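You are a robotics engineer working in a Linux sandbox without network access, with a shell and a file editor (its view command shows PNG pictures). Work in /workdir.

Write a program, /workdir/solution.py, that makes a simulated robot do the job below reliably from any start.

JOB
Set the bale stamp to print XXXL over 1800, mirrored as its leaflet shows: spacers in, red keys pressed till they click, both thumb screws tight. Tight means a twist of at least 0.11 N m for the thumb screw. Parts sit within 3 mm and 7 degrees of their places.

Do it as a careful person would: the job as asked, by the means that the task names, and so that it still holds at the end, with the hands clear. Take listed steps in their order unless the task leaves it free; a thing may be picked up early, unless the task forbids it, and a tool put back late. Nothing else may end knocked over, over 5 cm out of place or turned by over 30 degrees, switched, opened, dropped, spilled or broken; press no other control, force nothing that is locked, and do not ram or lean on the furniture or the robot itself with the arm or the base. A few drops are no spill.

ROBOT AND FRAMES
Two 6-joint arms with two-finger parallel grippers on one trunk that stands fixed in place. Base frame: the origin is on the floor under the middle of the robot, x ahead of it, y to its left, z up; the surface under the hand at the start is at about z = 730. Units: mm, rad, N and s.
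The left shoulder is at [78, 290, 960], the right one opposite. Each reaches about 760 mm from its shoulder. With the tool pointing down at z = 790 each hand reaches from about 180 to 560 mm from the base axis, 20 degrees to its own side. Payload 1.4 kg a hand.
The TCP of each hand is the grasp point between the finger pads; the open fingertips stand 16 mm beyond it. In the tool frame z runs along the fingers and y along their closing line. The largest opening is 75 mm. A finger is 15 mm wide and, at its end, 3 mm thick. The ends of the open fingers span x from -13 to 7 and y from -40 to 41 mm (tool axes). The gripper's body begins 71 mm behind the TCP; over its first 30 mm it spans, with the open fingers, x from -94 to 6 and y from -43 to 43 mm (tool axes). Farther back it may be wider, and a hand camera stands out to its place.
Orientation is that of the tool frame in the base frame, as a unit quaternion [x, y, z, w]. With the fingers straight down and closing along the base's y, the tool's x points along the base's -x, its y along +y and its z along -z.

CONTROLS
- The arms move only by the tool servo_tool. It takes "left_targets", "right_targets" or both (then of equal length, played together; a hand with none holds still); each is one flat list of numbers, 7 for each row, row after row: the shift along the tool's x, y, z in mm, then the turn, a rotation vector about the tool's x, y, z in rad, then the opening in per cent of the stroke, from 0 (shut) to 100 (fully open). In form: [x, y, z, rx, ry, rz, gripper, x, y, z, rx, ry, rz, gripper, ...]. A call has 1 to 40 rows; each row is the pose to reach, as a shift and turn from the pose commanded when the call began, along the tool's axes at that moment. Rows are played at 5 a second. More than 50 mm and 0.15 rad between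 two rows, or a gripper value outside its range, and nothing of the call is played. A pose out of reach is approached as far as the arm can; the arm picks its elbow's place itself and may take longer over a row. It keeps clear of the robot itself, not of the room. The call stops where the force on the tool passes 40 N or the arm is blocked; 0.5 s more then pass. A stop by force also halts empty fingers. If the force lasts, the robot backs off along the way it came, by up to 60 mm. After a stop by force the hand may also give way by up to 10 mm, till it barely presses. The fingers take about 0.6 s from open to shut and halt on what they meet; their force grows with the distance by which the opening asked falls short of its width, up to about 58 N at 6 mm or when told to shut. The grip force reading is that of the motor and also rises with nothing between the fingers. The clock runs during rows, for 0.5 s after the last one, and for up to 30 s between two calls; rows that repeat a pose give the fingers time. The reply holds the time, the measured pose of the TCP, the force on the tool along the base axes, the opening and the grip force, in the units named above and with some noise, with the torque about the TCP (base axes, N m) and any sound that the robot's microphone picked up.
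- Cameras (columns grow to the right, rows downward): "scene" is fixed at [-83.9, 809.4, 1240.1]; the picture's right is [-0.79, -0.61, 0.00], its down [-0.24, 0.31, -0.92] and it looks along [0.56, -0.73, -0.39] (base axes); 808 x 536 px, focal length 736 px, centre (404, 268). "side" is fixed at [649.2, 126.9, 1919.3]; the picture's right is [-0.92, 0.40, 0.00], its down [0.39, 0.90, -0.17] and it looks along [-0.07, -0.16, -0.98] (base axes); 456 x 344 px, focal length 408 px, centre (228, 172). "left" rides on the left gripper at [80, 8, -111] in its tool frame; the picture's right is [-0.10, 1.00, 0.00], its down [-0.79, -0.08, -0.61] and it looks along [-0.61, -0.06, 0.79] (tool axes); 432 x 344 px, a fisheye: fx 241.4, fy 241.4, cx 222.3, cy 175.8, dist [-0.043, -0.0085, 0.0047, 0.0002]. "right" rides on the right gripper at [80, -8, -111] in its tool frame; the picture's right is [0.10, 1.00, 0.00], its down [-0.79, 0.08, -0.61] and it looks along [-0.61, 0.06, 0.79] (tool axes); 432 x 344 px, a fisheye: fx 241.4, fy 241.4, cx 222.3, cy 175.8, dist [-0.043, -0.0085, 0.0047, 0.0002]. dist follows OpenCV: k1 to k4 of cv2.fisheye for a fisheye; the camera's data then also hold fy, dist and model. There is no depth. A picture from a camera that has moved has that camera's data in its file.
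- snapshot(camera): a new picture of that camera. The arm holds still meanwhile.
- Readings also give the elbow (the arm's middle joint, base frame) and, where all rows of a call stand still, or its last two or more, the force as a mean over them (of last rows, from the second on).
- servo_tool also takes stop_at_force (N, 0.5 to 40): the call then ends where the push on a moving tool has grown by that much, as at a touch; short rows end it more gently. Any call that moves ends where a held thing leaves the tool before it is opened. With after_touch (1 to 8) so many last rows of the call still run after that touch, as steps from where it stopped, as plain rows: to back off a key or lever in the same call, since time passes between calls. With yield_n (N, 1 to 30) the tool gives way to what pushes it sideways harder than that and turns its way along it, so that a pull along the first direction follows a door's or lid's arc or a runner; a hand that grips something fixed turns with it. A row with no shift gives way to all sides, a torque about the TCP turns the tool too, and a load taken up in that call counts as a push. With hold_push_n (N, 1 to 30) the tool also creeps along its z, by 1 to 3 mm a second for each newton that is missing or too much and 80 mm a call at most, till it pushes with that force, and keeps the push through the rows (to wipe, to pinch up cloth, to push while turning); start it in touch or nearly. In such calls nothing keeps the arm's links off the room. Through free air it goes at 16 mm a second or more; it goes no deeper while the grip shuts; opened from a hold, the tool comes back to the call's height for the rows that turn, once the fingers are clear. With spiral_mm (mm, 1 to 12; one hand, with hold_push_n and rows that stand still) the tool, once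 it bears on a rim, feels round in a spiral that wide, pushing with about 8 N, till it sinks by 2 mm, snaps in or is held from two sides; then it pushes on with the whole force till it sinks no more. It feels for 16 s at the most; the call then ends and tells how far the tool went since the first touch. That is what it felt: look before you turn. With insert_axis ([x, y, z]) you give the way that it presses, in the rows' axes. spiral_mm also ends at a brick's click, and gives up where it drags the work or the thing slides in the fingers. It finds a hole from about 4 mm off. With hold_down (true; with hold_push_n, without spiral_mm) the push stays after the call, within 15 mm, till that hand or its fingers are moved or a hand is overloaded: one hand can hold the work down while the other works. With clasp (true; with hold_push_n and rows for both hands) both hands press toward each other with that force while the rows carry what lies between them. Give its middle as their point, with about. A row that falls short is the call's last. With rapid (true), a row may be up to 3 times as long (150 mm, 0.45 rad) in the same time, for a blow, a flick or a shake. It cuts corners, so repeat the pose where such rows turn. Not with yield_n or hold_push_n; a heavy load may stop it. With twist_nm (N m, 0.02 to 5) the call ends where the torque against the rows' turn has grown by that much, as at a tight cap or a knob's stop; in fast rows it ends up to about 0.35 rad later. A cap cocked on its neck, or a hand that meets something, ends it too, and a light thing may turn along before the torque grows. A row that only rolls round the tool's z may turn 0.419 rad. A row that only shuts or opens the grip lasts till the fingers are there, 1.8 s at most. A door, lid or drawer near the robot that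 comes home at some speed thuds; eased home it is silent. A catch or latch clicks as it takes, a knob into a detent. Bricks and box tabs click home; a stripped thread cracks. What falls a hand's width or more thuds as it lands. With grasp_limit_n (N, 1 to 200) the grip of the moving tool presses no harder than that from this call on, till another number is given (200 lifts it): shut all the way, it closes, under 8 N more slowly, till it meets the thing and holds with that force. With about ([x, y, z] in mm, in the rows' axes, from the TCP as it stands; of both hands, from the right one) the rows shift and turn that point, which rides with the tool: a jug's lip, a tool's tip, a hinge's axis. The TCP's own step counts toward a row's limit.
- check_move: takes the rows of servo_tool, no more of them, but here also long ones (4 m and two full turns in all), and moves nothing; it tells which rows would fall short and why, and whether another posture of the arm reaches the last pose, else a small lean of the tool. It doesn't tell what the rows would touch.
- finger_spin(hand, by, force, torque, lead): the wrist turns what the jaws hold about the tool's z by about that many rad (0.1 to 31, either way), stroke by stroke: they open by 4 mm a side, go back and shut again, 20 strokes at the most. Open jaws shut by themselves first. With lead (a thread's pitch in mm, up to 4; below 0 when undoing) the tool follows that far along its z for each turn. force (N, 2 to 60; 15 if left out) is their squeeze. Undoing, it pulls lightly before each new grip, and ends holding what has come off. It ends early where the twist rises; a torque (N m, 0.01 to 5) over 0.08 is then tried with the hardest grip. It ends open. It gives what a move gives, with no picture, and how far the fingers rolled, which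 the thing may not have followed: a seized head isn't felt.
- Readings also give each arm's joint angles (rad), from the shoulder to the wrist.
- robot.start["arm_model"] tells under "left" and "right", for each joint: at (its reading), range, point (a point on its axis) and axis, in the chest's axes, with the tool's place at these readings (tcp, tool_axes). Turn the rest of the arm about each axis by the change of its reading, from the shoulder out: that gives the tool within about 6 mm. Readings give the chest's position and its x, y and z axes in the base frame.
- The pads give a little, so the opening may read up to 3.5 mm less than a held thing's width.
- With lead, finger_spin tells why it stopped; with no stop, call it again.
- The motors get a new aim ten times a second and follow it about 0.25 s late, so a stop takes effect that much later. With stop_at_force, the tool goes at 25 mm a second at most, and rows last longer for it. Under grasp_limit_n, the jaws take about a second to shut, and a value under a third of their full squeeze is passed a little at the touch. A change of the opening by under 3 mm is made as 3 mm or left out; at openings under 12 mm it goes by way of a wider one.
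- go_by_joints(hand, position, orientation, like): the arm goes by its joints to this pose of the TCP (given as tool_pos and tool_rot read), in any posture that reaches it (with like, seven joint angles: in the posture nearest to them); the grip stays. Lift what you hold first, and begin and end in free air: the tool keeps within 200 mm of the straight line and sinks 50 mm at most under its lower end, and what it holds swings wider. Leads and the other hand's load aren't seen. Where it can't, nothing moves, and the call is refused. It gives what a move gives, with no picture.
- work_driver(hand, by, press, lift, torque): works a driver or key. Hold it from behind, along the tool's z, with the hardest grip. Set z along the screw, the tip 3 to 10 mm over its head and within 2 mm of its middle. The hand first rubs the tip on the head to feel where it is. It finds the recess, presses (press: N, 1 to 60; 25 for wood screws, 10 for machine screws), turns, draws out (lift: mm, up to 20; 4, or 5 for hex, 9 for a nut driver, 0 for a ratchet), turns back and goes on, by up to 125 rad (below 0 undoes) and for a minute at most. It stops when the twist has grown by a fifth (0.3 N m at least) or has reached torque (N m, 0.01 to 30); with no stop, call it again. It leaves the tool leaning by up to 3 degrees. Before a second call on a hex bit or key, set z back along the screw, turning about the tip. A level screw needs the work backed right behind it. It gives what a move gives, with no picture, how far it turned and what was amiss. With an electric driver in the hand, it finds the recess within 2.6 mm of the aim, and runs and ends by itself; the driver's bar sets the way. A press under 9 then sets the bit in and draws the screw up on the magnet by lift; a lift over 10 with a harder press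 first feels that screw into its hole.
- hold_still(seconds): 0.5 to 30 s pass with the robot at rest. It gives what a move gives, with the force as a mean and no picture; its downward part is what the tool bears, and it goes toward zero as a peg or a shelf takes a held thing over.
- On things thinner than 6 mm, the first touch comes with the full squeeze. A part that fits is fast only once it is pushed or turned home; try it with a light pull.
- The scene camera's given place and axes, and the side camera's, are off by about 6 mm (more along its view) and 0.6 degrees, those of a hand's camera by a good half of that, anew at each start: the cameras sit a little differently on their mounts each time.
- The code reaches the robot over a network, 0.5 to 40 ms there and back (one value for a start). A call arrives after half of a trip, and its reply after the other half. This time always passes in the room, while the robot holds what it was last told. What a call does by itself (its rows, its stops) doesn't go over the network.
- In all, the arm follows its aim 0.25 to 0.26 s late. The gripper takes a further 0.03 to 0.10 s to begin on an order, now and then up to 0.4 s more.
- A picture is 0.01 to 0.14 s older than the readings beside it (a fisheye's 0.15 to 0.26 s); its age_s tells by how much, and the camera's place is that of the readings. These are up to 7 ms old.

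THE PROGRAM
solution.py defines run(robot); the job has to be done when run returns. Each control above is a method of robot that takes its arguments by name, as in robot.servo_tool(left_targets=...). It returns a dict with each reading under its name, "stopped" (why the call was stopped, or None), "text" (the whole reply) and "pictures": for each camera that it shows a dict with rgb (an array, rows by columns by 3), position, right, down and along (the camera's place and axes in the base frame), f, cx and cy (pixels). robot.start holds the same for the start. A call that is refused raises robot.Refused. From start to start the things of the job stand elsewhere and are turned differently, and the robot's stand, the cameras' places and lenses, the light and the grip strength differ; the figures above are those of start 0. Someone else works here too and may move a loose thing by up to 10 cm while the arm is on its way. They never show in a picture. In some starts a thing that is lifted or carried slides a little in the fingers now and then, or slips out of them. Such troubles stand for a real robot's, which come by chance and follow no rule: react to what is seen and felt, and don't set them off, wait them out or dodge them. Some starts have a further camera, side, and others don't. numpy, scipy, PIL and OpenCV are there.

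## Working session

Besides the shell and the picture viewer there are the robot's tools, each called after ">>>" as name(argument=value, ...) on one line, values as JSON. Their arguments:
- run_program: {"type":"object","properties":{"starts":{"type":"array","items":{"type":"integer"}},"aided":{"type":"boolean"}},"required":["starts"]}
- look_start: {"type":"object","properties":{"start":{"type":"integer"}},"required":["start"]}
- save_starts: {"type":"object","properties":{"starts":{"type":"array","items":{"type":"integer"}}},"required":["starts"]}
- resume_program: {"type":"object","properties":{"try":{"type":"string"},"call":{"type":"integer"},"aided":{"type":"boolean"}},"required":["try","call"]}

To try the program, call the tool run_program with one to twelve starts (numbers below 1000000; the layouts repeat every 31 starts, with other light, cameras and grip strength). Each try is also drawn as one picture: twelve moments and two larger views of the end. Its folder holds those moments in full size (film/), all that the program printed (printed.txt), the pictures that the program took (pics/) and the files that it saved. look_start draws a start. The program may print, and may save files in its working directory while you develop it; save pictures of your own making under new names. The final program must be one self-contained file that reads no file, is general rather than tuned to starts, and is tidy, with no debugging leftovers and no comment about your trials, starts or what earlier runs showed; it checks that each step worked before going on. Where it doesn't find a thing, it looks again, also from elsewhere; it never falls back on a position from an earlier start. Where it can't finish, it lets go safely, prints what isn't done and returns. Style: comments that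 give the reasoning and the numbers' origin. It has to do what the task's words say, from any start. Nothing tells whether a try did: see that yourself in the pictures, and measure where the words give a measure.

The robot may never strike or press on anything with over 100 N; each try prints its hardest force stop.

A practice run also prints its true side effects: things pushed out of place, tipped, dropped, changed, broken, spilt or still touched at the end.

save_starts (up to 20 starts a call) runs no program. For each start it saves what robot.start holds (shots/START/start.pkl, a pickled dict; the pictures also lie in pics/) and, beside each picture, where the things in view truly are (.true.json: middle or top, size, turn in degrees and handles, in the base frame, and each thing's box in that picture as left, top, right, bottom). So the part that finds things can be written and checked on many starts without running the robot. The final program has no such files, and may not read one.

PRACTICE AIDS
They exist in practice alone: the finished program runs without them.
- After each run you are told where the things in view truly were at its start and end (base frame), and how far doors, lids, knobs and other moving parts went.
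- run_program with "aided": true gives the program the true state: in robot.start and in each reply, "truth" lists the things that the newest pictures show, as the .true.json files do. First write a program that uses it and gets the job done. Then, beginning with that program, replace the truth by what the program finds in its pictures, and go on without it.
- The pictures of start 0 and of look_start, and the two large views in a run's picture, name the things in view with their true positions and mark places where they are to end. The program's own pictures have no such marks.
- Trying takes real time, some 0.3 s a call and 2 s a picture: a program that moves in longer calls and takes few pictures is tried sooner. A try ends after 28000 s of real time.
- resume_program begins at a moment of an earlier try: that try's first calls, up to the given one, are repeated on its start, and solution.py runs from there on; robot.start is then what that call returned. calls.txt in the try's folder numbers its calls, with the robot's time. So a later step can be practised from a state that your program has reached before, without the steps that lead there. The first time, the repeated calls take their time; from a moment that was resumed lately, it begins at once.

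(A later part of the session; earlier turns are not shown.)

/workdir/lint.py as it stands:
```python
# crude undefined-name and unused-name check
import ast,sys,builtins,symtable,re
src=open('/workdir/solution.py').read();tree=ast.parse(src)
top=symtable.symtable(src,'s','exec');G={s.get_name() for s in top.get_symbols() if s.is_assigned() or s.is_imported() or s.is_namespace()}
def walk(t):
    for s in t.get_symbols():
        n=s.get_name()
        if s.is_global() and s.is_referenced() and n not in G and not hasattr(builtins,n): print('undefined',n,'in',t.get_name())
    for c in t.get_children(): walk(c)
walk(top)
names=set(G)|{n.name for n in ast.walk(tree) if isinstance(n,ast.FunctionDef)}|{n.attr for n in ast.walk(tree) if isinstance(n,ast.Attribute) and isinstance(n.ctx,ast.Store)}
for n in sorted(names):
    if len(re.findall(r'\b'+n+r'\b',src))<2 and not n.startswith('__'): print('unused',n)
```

View /workdir/v/a.png

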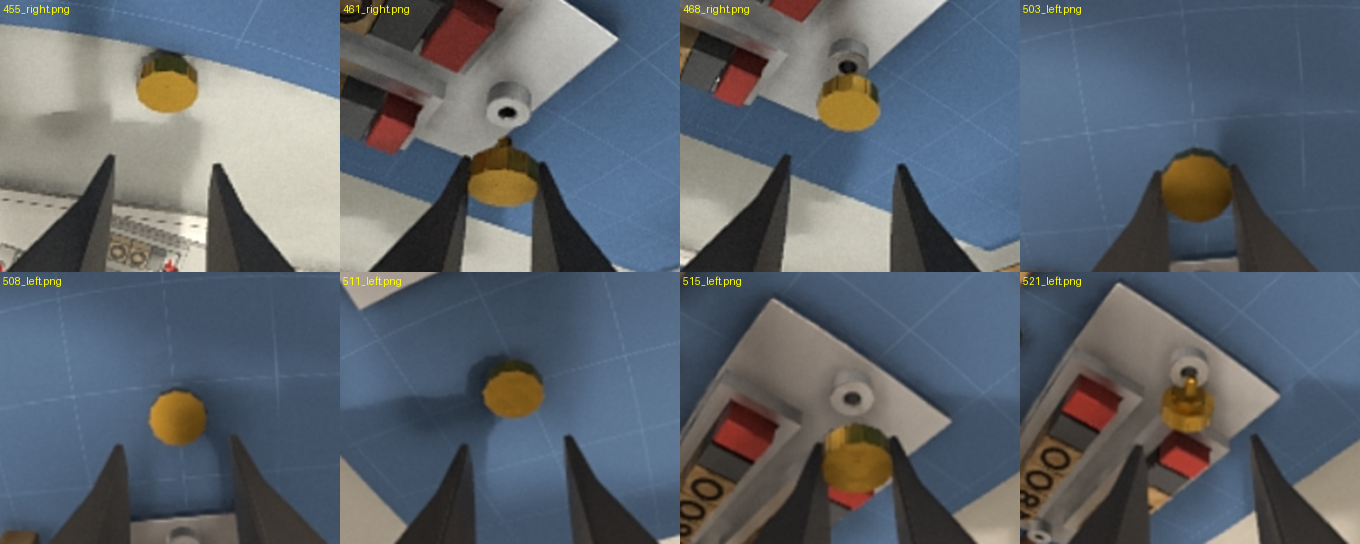

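```bash
cd /workdir; ls; cat fin.sh; cat mk.sh; wc -l src/*.py
```

```text
__pycache__
boards.pkl
cal20.pkl
cal22.pkl
dev.py
dry.py
e1.py
ed.py
fin.sh
fit0.pkl
fit0.py
fit1.py
fit2.py
glyphs.pkl
inhand.py
kin0.py
lg.sh
lint.py
lv.py
mk.sh
mont.py
noughts.pkl
noughts2.pkl
np.pkl
out.txt
ov.py
pics
plansim.py
resurvey.py
rows.py
runs
screws.pkl
shots
sol_041.py
solution.py
spacers.pkl
spacers_r.pkl
src
src_022b
src_026
src_027
src_029
src_041
st.py
start0
t1.py
t10.py
t11.py
t12.py
t13.py
t14.py
t15.py
t16.py
t17.py
t18.py
t19.py
t2.py
t20.py
t21.py
t22.py
t23.py
t24.py
t25.py
t26.py
t27.py
t28.py
t29.py
t3.py
t30.py
t31.py
t32.py
t33.py
t34.py
t35.py
t36.py
t37.py
t38.py
t39.py
t4.py
t40.py
t41.py
t42.py
t43.py
t44.py
t45.py
t46.py
t47.py
t48.py
t49.py
t5.py
t50.py
t51.py
t52.py
t53.py
t54.py
t55.py
t56.py
t57.py
t58.py
t59.py
t6.py
t60.py
t61.py
t62.py
t63.py
t64.py
t65.py
t66.py
t67.py
t68.py
t69.py
t7.py
t70.py
t8.py
t9.py
tb.sh
tr.py
tru.py
v
#!/bin/bash
# the self-contained build
cd /workdir; cat src/[a-w]_*.py | grep -v '# DEV$' | sed -e :a -e '/^\n*$/{$d;N;ba' -e '}' > solution.py
python -m py_compile solution.py && python lint.py; grep -nE '\b(say|rep|traceback|DEV)\b' solution.py; wc solution.py
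#!/bin/bash
# builds solution.py from the library and an experiment
cd /workdir; cat src/[a-w]_*.py "$@" > solution.py
   193 src/a_geom.py
   208 src/b_view.py
    82 src/c_hand.py
   159 src/d_bench.py
   419 src/e_parts.py
   233 src/f_arm.py
    80 src/g_room.py
   364 src/h_bench.py
   247 src/i_plan.py
    86 src/j_drag.py
   545 src/k_job.py
    22 src/x2.py
    17 src/x3.py
    18 src/x4.py
    18 src/x5.py
    11 src/x6.py
    13 src/x7.py
    84 src/x_base.py
   117 src/x_dev.py
     1 src/y.py
  2917 total
```

```bash
cd /workdir; cat src/k_job.py
```

```text
# ======================================================================================
# The job
# ======================================================================================

def seats():
    """Each part's kind and pose in the holder, in the leaflet's order: the upper row's types,
    the lower row's, the spacers, the keys and the screws."""
    blocks = []
    for row, y in zip(ROWS, ROW_Y):
        x = CHANNEL_HALF[0]
        for kind in row:
            width, _, height = SHAPES[kind].size
            if kind == "key":
                x = width - CHANNEL_HALF[0]
            blocks.append(Slot(kind, pose([x - width / 2, y, PLATE_TOP + height / 2])))
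            x -= width
    blocks.sort(key=lambda slot: {"spacer": 1, "key": 2}.get(slot.kind, 0))
    return blocks + [Slot("screw", pose([x, 0, SCREW_ENTERED])) for x in BOSS_X]


def spacer_rests():
    """How a spacer may rest after its row, as (name, pose in its seat's frame)."""
    ways = [("upright", np.eye(3), 0, np.arange(-1.5, 9, 0.7)), ("lying", ry(np.pi / 2), 0, np.arange(2, 13, 0.7))]
    ways += [("leaning", ry(-pitch * DEG), 0, range(4, 16)) for pitch in (30, 45, 60, 75, 135)]
    ways += [("leaning", rx(side * roll * DEG), -side * aside, range(-1, 12, 2))
             for side in (-1, 1) for roll, aside in ((20, 3), (32, 3), (32, 1), (45, 1))]
    return [(name, resting(SHAPES["spacer"], R, (-short, aside), -SHAPES["spacer"].size[2] / 2))
            for name, R, aside, shorts in ways for short in shorts] + [("missing", pose(-100 * UP))]


SEATS, SPACER_RESTS = seats(), spacer_rests()
# A leaning spacer has more ways to fit a picture, and any spacer explains some of a shadow.
HANDICAP = {"upright": 0, "lying": 0, "leaning": 0.03, "missing": -0.04}
BEFORE = [None, 0, 1, 2, None, 4, 5, 6, 3, 7, 8, 9]  # the seat of each block's neighbour toward the handle
LOCKED_BY = {10: range(0, 4), 11: range(4, 8)}  # the seats of the types that each key locks in
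TOPPLED = -1  # stands for the seat of a spacer that lies or leans in its channel
SLACK = 2.0  # a closed-up row ends this far short of its key
PAD_GIVE = 1.2  # the opening reads this much less than a held block's width
COCKED = 24.2  # a screw's head reads 23.1 to 23.8 mm when it sits square between the pads
LEVER = np.array([1, 1, 1, 0, 0, 100])  # turns a gap between the holder's poses into mm at its ends


class Job(Bench):
    def __init__(self, robot, board):
        super().__init__(robot, board)
        self.drags_left, self.brought = 3, None  # the holder's pose when it had been brought near
        self.misfits = collections.Counter()

    def slot(self, seat):
        return Slot(SEATS[seat].kind, self.holder @ SEATS[seat].T)

    def seated(self, seat):
        return next((part for part in self.parts if part.seat == seat), None)

    def loose(self):
        return [part for part in self.parts if part.seat in (None, TOPPLED) and part.kind not in BYSTANDERS]

    def undone(self):
        """The seats that are empty, or whose screw is not tight yet."""
        return [seat for seat, (kind, _) in enumerate(SEATS)
                if not self.seated(seat) or (kind == "screw" and not self.seated(seat).fast)]

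    def step(self):
        """Does the next thing that the state of the bench calls for."""
        if self.stale:
            self.recover()
            return self.survey()
        if self.drags_left == 0 and norm(gap(self.brought, self.holder) * LEVER) > 40:
            self.drags_left = 2
        # Strays come off the holder: the uppermost first, and a row from its open end.
        for part in sorted(self.loose(), key=lambda part: part.place @ (self.holder[:3, 0] - 3 * UP)):
            if self.on_holder(part.place) and self.put_aside(part, holder_boxes(self.holder)):
                return None
        if self.drags_left:
            return self.bring_holder()
        seat = self.undone()[0]
        return self.tighten(self.seated(seat)) if self.seated(seat) else self.fill(seat)

    # ---- Choosing what to move ----

    def fill(self, seat):
        """Makes one transfer toward filling the seat."""
        slot = self.slot(seat)
        parts = [part for part in self.loose() if part.kind == slot.kind]
        if not parts and slot.kind in TYPE_WIDTH:
            parts = [part for part in self.loose() if part.kind in STAND_INS]
        if not parts:
            alike = [part for part in self.parts
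                     if part.seat is None and part.shape.material == SHAPES[slot.kind].material]
            for rank, part in enumerate(sorted(alike, key=BY_SCORE)):  # one of them may have been misread
                (self.distrust if rank < 3 else self.forget)(part)
            raise Trouble(f"no loose {slot.kind} was found")
        plans = []
        for part in parts:
            heights = self.obstacles(part)
            transfer = plan_transfer(self.arms, part, slot, heights, heights if part.doubtful else None)
            plans += [(transfer, part)] if transfer else []
        transfer, part = min(plans, key=lambda plan: plan[0].cost, default=(None, parts[0]))
        if not (transfer and transfer.grip.cost < 2) and (shove := plan_shove(self.arms, part, self.obstacles(part))):
            return self.shove(part, *shove)
        if transfer:
            if transfer.final and seat in LOCKED_BY:
                self.proofread(LOCKED_BY[seat])
            return self.transfer(transfer, part, seat, inv(slot.T) @ transfer.goal)
        for other in sorted(self.loose(), key=lambda other: norm(other.place - part.place))[1:4]:
            if norm(other.place - part.place) < 90 and self.put_aside(other, [(part.T, (120, 120, 120))]):
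                return None
        self.distrust(part)
        raise Trouble(f"the {slot.kind} cannot be gripped where it lies")

    def put_aside(self, part, boxes, holder=None):
        """Moves a part out of the boxes, if it can be gripped, to where it is handy for later."""
        keep_off = HeightMap()
        for box in boxes:
            keep_off.add(*box)
        seat = next((seat for seat in SEATS if seat.kind == part.kind), SEATS[0])
        slot = Slot(seat.kind, (self.holder if holder is None else holder) @ seat.T)
        transfer = plan_transfer(self.arms, part, slot, self.obstacles(part), keep_off)
        if transfer:
            self.transfer(transfer, part)
        return transfer is not None

    def bring_holder(self):
        fixed = [part for part in self.parts if part.kind in BYSTANDERS]
        way, in_the_way = plan_drag(self.arms, self.holder, fixed, self.loose())
        say("drag", gap(way[0], way[-1]), [p.kind for p in in_the_way])  # DEV
        self.brought = self.holder
        if len(way) == 1:
            self.drags_left = 0
        elif not in_the_way:
            self.drag(way)
        elif not any(self.put_aside(part, [box for T in way for box in holder_boxes(T)[:2]], way[-1])
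                     for part in in_the_way):
            self.drags_left -= 1
            raise Trouble("the holder's way cannot be cleared")

    # ---- Handling ----

    def drag(self, way):
        """Slides the holder over the board through the poses of the way."""
        aboard = [part for part in self.parts if part.seat is not None]
        _, arm, tool, opening, width = drag_grip(self.arms, way, self.obstacles(*aboard, holder=False))
        self.drags_left -= 1
        if arm is None:
            raise Trouble("the holder cannot be gripped")
        self.go(arm, raised(self.holder @ tool, HOVER), opening=opening)
        self.check_holder(self.look(arm))
        if abs(self.close_on(arm, self.holder @ tool) - width) > 3:
            raise Trouble("the fingers did not close on the holder")
        tool = inv(self.holder) @ arm.tool
        # The holder's friction bends the soft arm, so that it trails by 7 to 20 mm.
        way = [self.holder, *way[1:], shifted(way[-1], 10 * unit(gap(way[0], way[-1])[:3]))]
        arm.glide([nudged(A, gap(A, B) * k / 5) @ tool for A, B in zip(way, way[1:]) for k in range(1, 6)])
        rep(arm, "dragged")  # DEV
        arm.glide([arm.tool] * 2)  # takes the strain off, so that the hand does not spring on
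        self.put_holder(slid(self.holder, gap(self.holder, arm.tool @ inv(tool))[[0, 1, 5]]))
        self.let_go(arm, opening)
        self.check_holder(self.look(arm, 6))
        self.brought = self.holder
        if norm(gap(self.holder, way[-2]) * LEVER) < 15:
            self.drags_left = 0

    def shove(self, part, arm, tools):
        """Pushes a part along with the shut fingers; the next survey shows where it has got to."""
        say("shove", part.kind, arm.hand, tools[0][:3, 3], tools[-1][:3, 3])  # DEV
        self.go(arm, raised(tools[0], HOVER), opening=0)
        self.look(arm)
        if not self.stale and arm.land(tools[0], 28, free=False)[2] < 4.5:
            arm.glide(tools[1:])
        rep(arm, "shoved")  # DEV
        self.stale = True
        self.let_go(arm, 0)

    def check_holder(self, view):
        """Makes sure that the view has found the holder, by a wider search if need be."""
        if view.holder_share < 0.5:
            self.locate(view, 10)
        if view.holder_share <= HOLDER_FOUND:
            raise Trouble("the holder is not where it was")
        return view

    def close_on(self, arm, tool):
        """Comes down to the tool pose and shuts the fingers. Returns the width that they hold,
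        or 0 if they came down on something."""
        if self.stale:
            raise Trouble("a part has been moved")
        high = arm.land(tool, 28, free=False)[2]
        if high > 4.5 or not arm.exact:
            return 0.0
        if high > 2:  # friction has held the hand back, which may leave too little bite
            arm.play([arm.joints_for(raised(tool, share * (1 - high))) + arm.lead for share in (0.5, 1, 1)])
        arm.grip(0, 5)
        rep(arm, "shut")  # DEV
        return arm.width + PAD_GIVE

    def let_go(self, arm, opening):
        """Opens the fingers and rises to where the camera sees what they have left."""
        arm.relax()
        arm.part = None
        arm.grip(opening, 4)
        self.go(arm, raised(arm.tool, HOVER))

    def transfer(self, transfer, part, seat=None, turn=None):
        """Carries out a transfer; a final one ends in the seat, with that turn about its z."""
        arm = transfer.grip.arm
        say("transfer", part.kind, part.place, part.T[:3, 2], arm.hand, "%.2f" % transfer.cost, transfer.final, "tilt %.0f" % (-np.arcsin(transfer.grip.tool[2, 0]) / DEG), transfer.goal[:3, 3], transfer.goal[:3, 2])  # DEV
        arm.failures.append(transfer.grip.tool)  # until the transfer has worked
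        if not self.take(part, transfer.grip):
            self.unload(arm)
        elif not transfer.final:
            self.put_down(arm, transfer.goal)
        elif part.kind == "screw" and arm.width > COCKED:
            self.release(arm)  # it would not stand in its hole, so it is gripped anew
            return
        elif part.kind == "screw":
            self.set_screw(arm, SEATS[seat].T @ turn, seat)
        else:
            self.set_block(arm, SEATS[seat].T @ turn, seat)
        arm.failures.pop()

    def take(self, part, grip):
        """Looks at the part from just above the grip, and grips it where it then is. Returns
        whether it is held as planned."""
        arm, planned = grip.arm, inv(grip.tool) @ part.T
        self.go(arm, raised(grip.tool, HOVER), opening=grip.opening)
        view = self.look(arm)
        hidden = self.fixed.copy().add(*self.slab()).hides(part.place, view.C[:3, 3])
        T, score = (part.T, 1.0) if hidden or part.seat == TOPPLED else part.refitted([view], self.boxes(part))
        say("refit", gap(part.T, T), "%.2f" % score)  # DEV
        part.T = pose(T[:3, 3], part.T[:3, :3]) if part.shape.round and abs(T[2, 2]) > 0.95 else T
        there = score > min(GLIMPSED, 0.72 * part.score)  # less is asked of one that never showed well
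        width = self.close_on(arm, part.T @ inv(planned)) if there else 0.0
        if part.kind in PLAIN:
            gauge_top(part, arm.tool[:3, 1], width)
        held = between_pads(part, inv(arm.tool) @ part.T, width)
        if held is None:
            self.distrust(part)
            raise Trouble(f"the {part.kind} could not be gripped as it was seen")
        arm.part, arm.held, part.seat = part, held, None
        if self.on_holder(part.place):
            self.draw_out(arm, view.holder_share)
        return norm(gap(planned, held)[3:]) < 8 * DEG

    def draw_out(self, arm, holder_share):
        """Lifts the held part straight off the holder. If it jams, the holder comes up too and
        no longer fits the view as well as before; then both are set down again."""
        way = [raised(arm.tool, z) for z in range(0, 21, 2)]
        arm.glide(way)
        if self.look(arm).holder_share < 0.55 * holder_share:
            arm.glide(way[::-1])
            self.let_go(arm, arm.width + 10)
            raise Trouble("a part is stuck in the holder")

    def carry(self, arm, T):
        """Takes the held part to the pose T in free air. Returns a view, by which it also finds
        how the part has slid between the pads; that shows only across the line of sight."""
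        self.go(arm, T @ inv(arm.held))
        view = self.look(arm)
        across = unit(np.cross(arm.held[:3, 3] - arm.mount()[:3, 3], [0, 1, 0]))
        slides = np.arange(-7, 7.1, 0.25)
        poses = np.array([shifted(arm.held, slide * across) for slide in slides])
        scores = rating([view], arm.part.shape, arm.tool @ poses, []) - 0.012 * np.abs(slides)
        say("in hand [%.2f %.2f %.2f]" % (slides[scores.argmax()], scores[28], scores.max()))  # DEV
        arm.held = poses[scores.argmax()]
        return view

    def put_down(self, arm, goal):
        part = arm.part
        self.carry(arm, raised(goal, 30))
        off = arm.land(raised(goal, 0.7) @ inv(arm.held), 25, free=False)
        rep(arm, "down")  # DEV
        if off[2] > 7 and not self.stale:
            self.fixed.add(goal, (30, 30, 30))
            raise Trouble(f"the {part.kind} came down on something")
        part.T = settled(part.shape, arm.tool @ arm.held)
        part.stops.append(part.place)
        self.release(arm)

    def release(self, arm):
        """Lets go of a loose part and sees how it has come to rest; a screw may roll a little."""
        part = arm.part
        self.let_go(arm, arm.width + 14)
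        view = self.look(arm)
        T, part.score = part.refitted([view], self.boxes(part), SLIDING * (2.5 if part.shape.round else 1))
        say("put", gap(part.T, T), "%.2f" % part.score)  # DEV
        part.T = T
        if part.kind == "spacer" and part.score < 0.57:  # most rate 0.6 to 0.7; it may be on another face
            views = [view] + self.close_up(part.place, UP + arm.tool[:3, 1])
            fit = fit_blob(views, RESTS["slate"], part.place, [0], self.boxes(part))
            if abs(fit.T[:3, 0] @ T[:3, 0]) < 0.9:
                part.T, part.score, part.odds = fit.T, fit.score, fit.odds
        if part.score < GLIMPSED:
            self.distrust(part)
            raise Trouble(f"the {part.kind} did not come to rest as it was put down")
        self.study(part, [view])

    def unload(self, arm):
        """Puts the held part down on a free spot nearby, as level as the hand can tilt it."""
        spots, costs = parking_costs([arm], self.obstacles(), HeightMap())
        slants = np.arccos(np.abs((PINCHINGS[0] @ arm.held)[:, 2, :3]).max(1).clip(0, 1))
        cost = costs[0] + norm(spots - arm.tool[:3, 3], axis=1)[:, None, None] / 1000 + 3 * slants
        s, h, t = np.unravel_index(cost.argmin(), cost.shape)
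        self.put_down(arm, resting(arm.part.shape, (PINCHINGS[h, t] @ arm.held)[:3, :3], spots[s], 0))

    def set_block(self, arm, goal, seat):
        """Lowers the block short of its neighbour and slides it up to that, which also presses
        any gap in the row shut. A key has no such room in the channel, so it slides up while
        it is still over the wall; then it is pressed home in the same grip."""
        part, depth = arm.part, WALL_TOP - PLATE_TOP
        is_key = part.kind == "key"
        short = 0 if BEFORE[seat] is None else min(overhang(part.kind, inv(arm.held)), 5)
        short, back, level = (-SLACK, -12, depth + 4) if is_key else (short, -7 + short / 5, 2)

        def at(x, z):
            return self.holder @ shifted(goal, [x - short, 0, z]) @ inv(arm.held)

        def off():
            return gap(goal, inv(self.holder) @ arm.tool @ arm.held)[:3] + [short, 0, 0]

        arm.sounds = ""
        for attempt in range(3):
            if attempt and BEFORE[seat] is not None:
                self.check_block(self.seated(BEFORE[seat]), [])  # a try in vain may have upset it
            self.check_holder(self.carry(arm, at(back, 29) @ arm.held))
            arm.land(at(back, level), 27 - level, free=False)
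            rep(arm, "in %s" % off())  # DEV
            if off()[2] > level + 4.5:
                continue
            # Sideways the hand gives 3 mm a newton, so it is aimed beyond its place until the
            # readings, which lead it by the gears' play, are 1.5 mm past it.
            beyond = 3
            arm.glide([at(x, level) for x in np.linspace(back, beyond, 6)[1:]])
            while off()[0] < 1.5 and beyond < (12 if is_key else 6):
                beyond += 3
                arm.glide([at(beyond - 1.5, level), at(beyond, level)])
            rep(arm, "slid %s %d %.1f" % (off(), beyond, short))  # DEV
            beyond = beyond if is_key else 1.5
            arm.glide([at(beyond, z) for z in np.arange(level - 1, -1.1, -2)])
            rep(arm, "down %s" % off())  # DEV
            if off()[2] < depth / 2 and (not is_key or self.press_home(arm, goal)):
                break
        else:
            self.misfits[seat] += 1
            if self.misfits[seat] % 2 == 0 and BEFORE[seat] is not None:
                self.distrust(self.seated(BEFORE[seat]))  # it is set anew, even if it looks right
            raise Trouble(f"the {part.kind} did not go home")
        part.T, part.seat, part.fast = self.holder @ goal, seat, is_key
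        self.let_go(arm, 32)
        if is_key and not arm.latched:
            self.distrust(part)
            raise Trouble("a key has popped out again")
        self.check_block(part, [self.check_holder(self.look(arm))])

    def check_block(self, part, views):
        """Makes sure that a block stands in its seat, by a close-up if the views leave a doubt.
        A spacer's height shows best from the channel's open end."""
        if part.fast or self.stands(part, views, 0.035):
            return
        if not self.stands(part, self.over_holder(part.place, part.kind == "spacer"), 0.01):
            self.distrust(part)
            raise Trouble(f"the {part.kind} does not seem to stand in its channel")

    def over_holder(self, place, slant=0):
        return [self.check_holder(view) for view in self.close_up(place, UP - slant * self.holder[:3, 0])]

    def stands(self, part, views, margin):
        """Whether the views show a block upright in its seat, or up to 8 mm short of it."""
        if part.kind == "spacer":
            return bool(views) and self.fit_spacer(part.seat, views)[2] > margin
        faces = [self.slot(part.seat).T @ pose([x, 0, 12]) for x in (0, -5)]
        best = max(read_face(views, face, self.boxes(part))[0][part.kind, 0] for face in faces)
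        say("stands", part.kind, "%.2f" % best)  # DEV
        return best > 0.6 + margin

    def fit_spacer(self, seat, views):
        """The name and the pose of the spacer's rest that best explains the views of that seat,
        and by how much an upright one explains them better than any other."""
        home, (names, poses) = self.slot(seat).T, map(np.array, zip(*SPACER_RESTS))
        boxes = [(self.holder @ T, size) for T, size in (PLATE_BOX, *CHANNEL_WALLS)]
        boxes += [(raised(part.T, -RELIEF), part.shape.size) for part in self.parts
                  if part.seat is not None and part.kind in TYPE_WIDTH]
        region = apply(home, CORNERS * [32, DEPTH + 4, 24] + [-6, 0, 1.5])
        costs = np.mean([mottling(view, region, boxes, home @ poses) for view in views], 0)
        costs += [HANDICAP[name] for name in names]
        lead = costs[names != "upright"].min() - costs[names == "upright"].min()
        say("stands spacer", len(views), names[costs.argmin()], gap(np.eye(4), poses[costs.argmin()])[:5], "%.3f" % lead)  # DEV
        return names[costs.argmin()], home @ poses[costs.argmin()], lead

    def find_parts(self, views, visited):
        """Also makes out anew how the spacer rests at the end of each row that is not locked yet,
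        as the search for blobs may miss it there or see it askew."""
        near_misses = super().find_parts(views, visited)
        for seat in [BEFORE[key] for key in LOCKED_BY if not self.seated(key)]:
            home = self.slot(seat).T[:3, 3]
            there = [part for part in self.parts if part.kind == "spacer"
                     and norm(part.place - home) < 16 and part.foot < WALL_TOP - 4]
            seeing = best_views(views, home + 5 * UP, self.boxes(*there), 4)
            if seeing and self.seated(BEFORE[seat]) and (there or self.missing("slate") and self.vacant(home, 2)):
                name, T, lead = self.fit_spacer(seat, seeing + self.close_up(home, UP - self.holder[:3, 0]))
                self.parts = [part for part in self.parts
                              if part not in there or (name == "missing" and part.seat is None)]
                if name != "missing":
                    self.parts.append(Part("spacer", T, CONVINCING))
                    self.parts[-1].seat = seat if lead > 0.015 else TOPPLED
        return near_misses

    def proofread(self, seats):
        """Reads the types in those seats once more, from right above."""
        types = [self.seated(seat) for seat in seats]
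        views = self.over_holder(np.mean([part.place for part in types], 0))
        for part in types:
            self.check_block(part, views)

    def press_home(self, arm, goal):
        """Draws the held key back against the channel's end, as it latches only there, and
        presses it down. Each 3 mm of aim add about 4 N; the click comes at 12 to 22 N. A hard
        push sideways means that the wrist is buckling, which would tip the row over."""
        def at(x, z):
            return self.holder @ shifted(goal, [x, 0, z]) @ inv(arm.held)

        if not arm.latched:
            arm.glide([at(x, 0) for x in (2, 0, -1.5, -3)])
        for depth in range(3, 40, 3):
            *aside, down = arm.reply[f"{arm.hand}_contact_force"]
            if arm.latched or not arm.exact or down > 30 or norm(aside) > 12:
                break
            arm.play([arm.joints_for(at(-3, rest - depth)) + arm.lead for rest in (2, 1, 0, 0)])
        rep(arm, "press %d" % depth)  # DEV
        arm.relax()
        # It latches only with its top up, so each press in vain speaks for another face.
        if not arm.latched and (roll := arm.part.weigh([0.33, 1, 1, 1])):
            arm.held = arm.held @ ROLLS[roll]
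            raise Trouble("a key does not latch this way up")
        return arm.latched

    def set_screw(self, arm, goal, seat):
        """Dabs the screw's tip on the boss until it sinks into the hole, by 3.3 mm to where the
        thread begins. The head hides the tip, which is in doubt mostly along the pads."""
        screw = arm.part
        for dabs in ([(0, 0), (0, 0), (1.5, 0), (-1.5, 0), (0, 1.5), (0, -1.5)],
                     [(0, 0), (3, 0), (-3, 0), (1.5, 1.5), (-1.5, -1.5), (1.5, -1.5), (-1.5, 1.5), (0, 3), (0, -3)]):
            self.check_holder(self.carry(arm, raised(self.holder @ goal, 18)))
            tool = self.holder @ goal @ inv(arm.held)
            for ahead, aside in dabs:
                tried = shifted(tool, ahead * np.cross(tool[:3, 1], UP) + aside * tool[:3, 1] - 1.5 * UP)
                off = arm.land(tried, free=False)
                rep(arm, "screw in %s" % off)  # DEV
                # On the rim the tool not only stays higher; the soft wrist also buckles aside.
                if off[2] + max(norm(off[:2]) - 1, 0) < 3.3:
                    screw.T, screw.seat = self.holder @ goal, seat
                    self.let_go(arm, 38)
                    score = screw.refitted([self.look(arm)], self.boxes(screw), TUMBLING / 3)[1]
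                    say("screw stands %.2f" % score)  # DEV
                    if score < GLIMPSED:
                        self.distrust(screw)
                        raise Trouble("a screw did not stay in its hole")
                    return
        raise Trouble("a screw did not go into its hole")

    def tighten(self, screw):
        """Turns the screw in, stroke by stroke, until two strokes in a row show it tight."""
        def at(heading):
            return tool_pose(screw.place + HEAD_GRIP * UP, heading)

        tools, heights = np.array([at(heading) for heading in HEADINGS]), self.obstacles(screw)
        runs = [longest_run((arm.ease(tools) > 0.03) & (arm.ease(raised(tools, 30)) > 0)
                            & (heights.headroom(raised(tools, -6), hand_points(arm.hand, 38, 2)) > 0))
                for arm in self.arms]
        (first, count), arm = max(zip(runs, self.arms), key=lambda pair: pair[0][1])
        sweep = min((count - 1) // 2 * 2, 12) * HEADINGS[1]
        start = (first + (count - 1) / 2) * HEADINGS[1] + sweep / 2
        say("tighten", arm.hand, start / DEG, sweep / DEG)  # DEV
        if sweep <= 0:
            self.drags_left = 2
            raise Trouble("a screw is out of reach")
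        self.go(arm, raised(at(start), 16), opening=38)
        turned, stops, origin = 0.0, 0, screw.place.copy()
        while turned < 8 * 2 * np.pi and stops < 5:  # it takes 6 turns of 1 mm
            self.check_holder(self.look(arm))
            if turned and min(arm.ease(at(start)), arm.ease(at(start - sweep))) < -0.05:
                return  # the holder has crept away, and the strokes are planned anew
            arm.land(at(start), free=False)
            arm.grip(0, 4)
            if not 22 < arm.width < COCKED:
                break
            near_home = screw.place[2] < SCREW_HOME + 1.2
            angles = np.linspace(0, sweep, int(sweep / (0.06 if near_home else 0.13)) + 2)[1:]
            # The hand follows the thread, and leads the holder back if earlier strokes shifted it.
            drift = np.clip(origin - screw.place, -3, 3) * [1, 1, 0] / sweep - UP / (2 * np.pi)
            free = arm.glide([shifted(at(start - a), a * drift) for a in angles], twist_nm=0.25)
            stroke = sweep / 2 + wrapped(start - sweep / 2 - yaw_of(arm.tool) - np.pi)
            rep(arm, "stroke %.0f %s" % (stroke / DEG, (1e3 * (arm.q - arm.goal)).round()))  # DEV
            turned += stroke
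            stops = 0 if free else 1 + stops * (stroke < 40 * DEG)
            screw.T[2, 3] = max(screw.place[2] - stroke / (2 * np.pi), SCREW_HOME)
            if stops > 1 and near_home:
                say("tight after %.2f" % (turned / 2 / np.pi))  # DEV
                screw.fast = True
                self.let_go(arm, 38)
                self.check_holder(self.look(arm, 5))
                return
            arm.relax()
            arm.grip(38, 3)
            if free:
                back = [arm.joints_for(raised(at(start - a), 22)) for a in np.linspace(sweep, 0, int(sweep / 0.13) + 2)]
                arm.land(raised(at(start), 14), 8, way=back)
            else:
                self.go(arm, raised(at(start), 16))
        self.misfits[screw.seat] += 1
        if self.misfits[screw.seat] % 2 == 0:
            self.distrust(screw)  # its thread has not caught, so it is set anew
        raise Trouble("a screw did not get tight")

    def recover(self):
        """After a trouble: frees the hand, putting down what it holds."""
        arm = next((arm for arm in self.arms if arm.part), self.working)
        if arm and arm.part:
            self.unload(arm)
        elif arm and arm.opening == 0 and arm.width > 3:
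            self.let_go(arm, arm.width + 10)


def run(robot):
    # A spoilt picture can leave a fit without a solution; that counts as a trouble too.
    troubles = (Trouble, robot.Refused, ValueError, cv2.error)
    board = seek_board(robot)
    if board is None:
        print("Nothing is done, as no camera shows the work board.")
        return
    job, patience = Job(robot, board), 15
    for _ in range(200):
        if not job.undone() or not patience:
            break
        try:
            job.step()
        except troubles as trouble:
            say("TROUBLE", trouble, "" if isinstance(trouble, Trouble) else traceback.format_exc())  # DEV
            print(f"Looking again, as {trouble}.")
            job.stale, patience = True, patience - 1
    for finish in (job.recover, job.recover, *(functools.partial(job.park, arm) for arm in job.arms)):
        with contextlib.suppress(*troubles):
            finish()
    say("undone", job.undone())  # DEV
    left = ", ".join(SEATS[seat].kind for seat in job.undone())
    print(f"Not done: {left}." if left else "The stamp is set, its keys have clicked and its screws are tight.")
```

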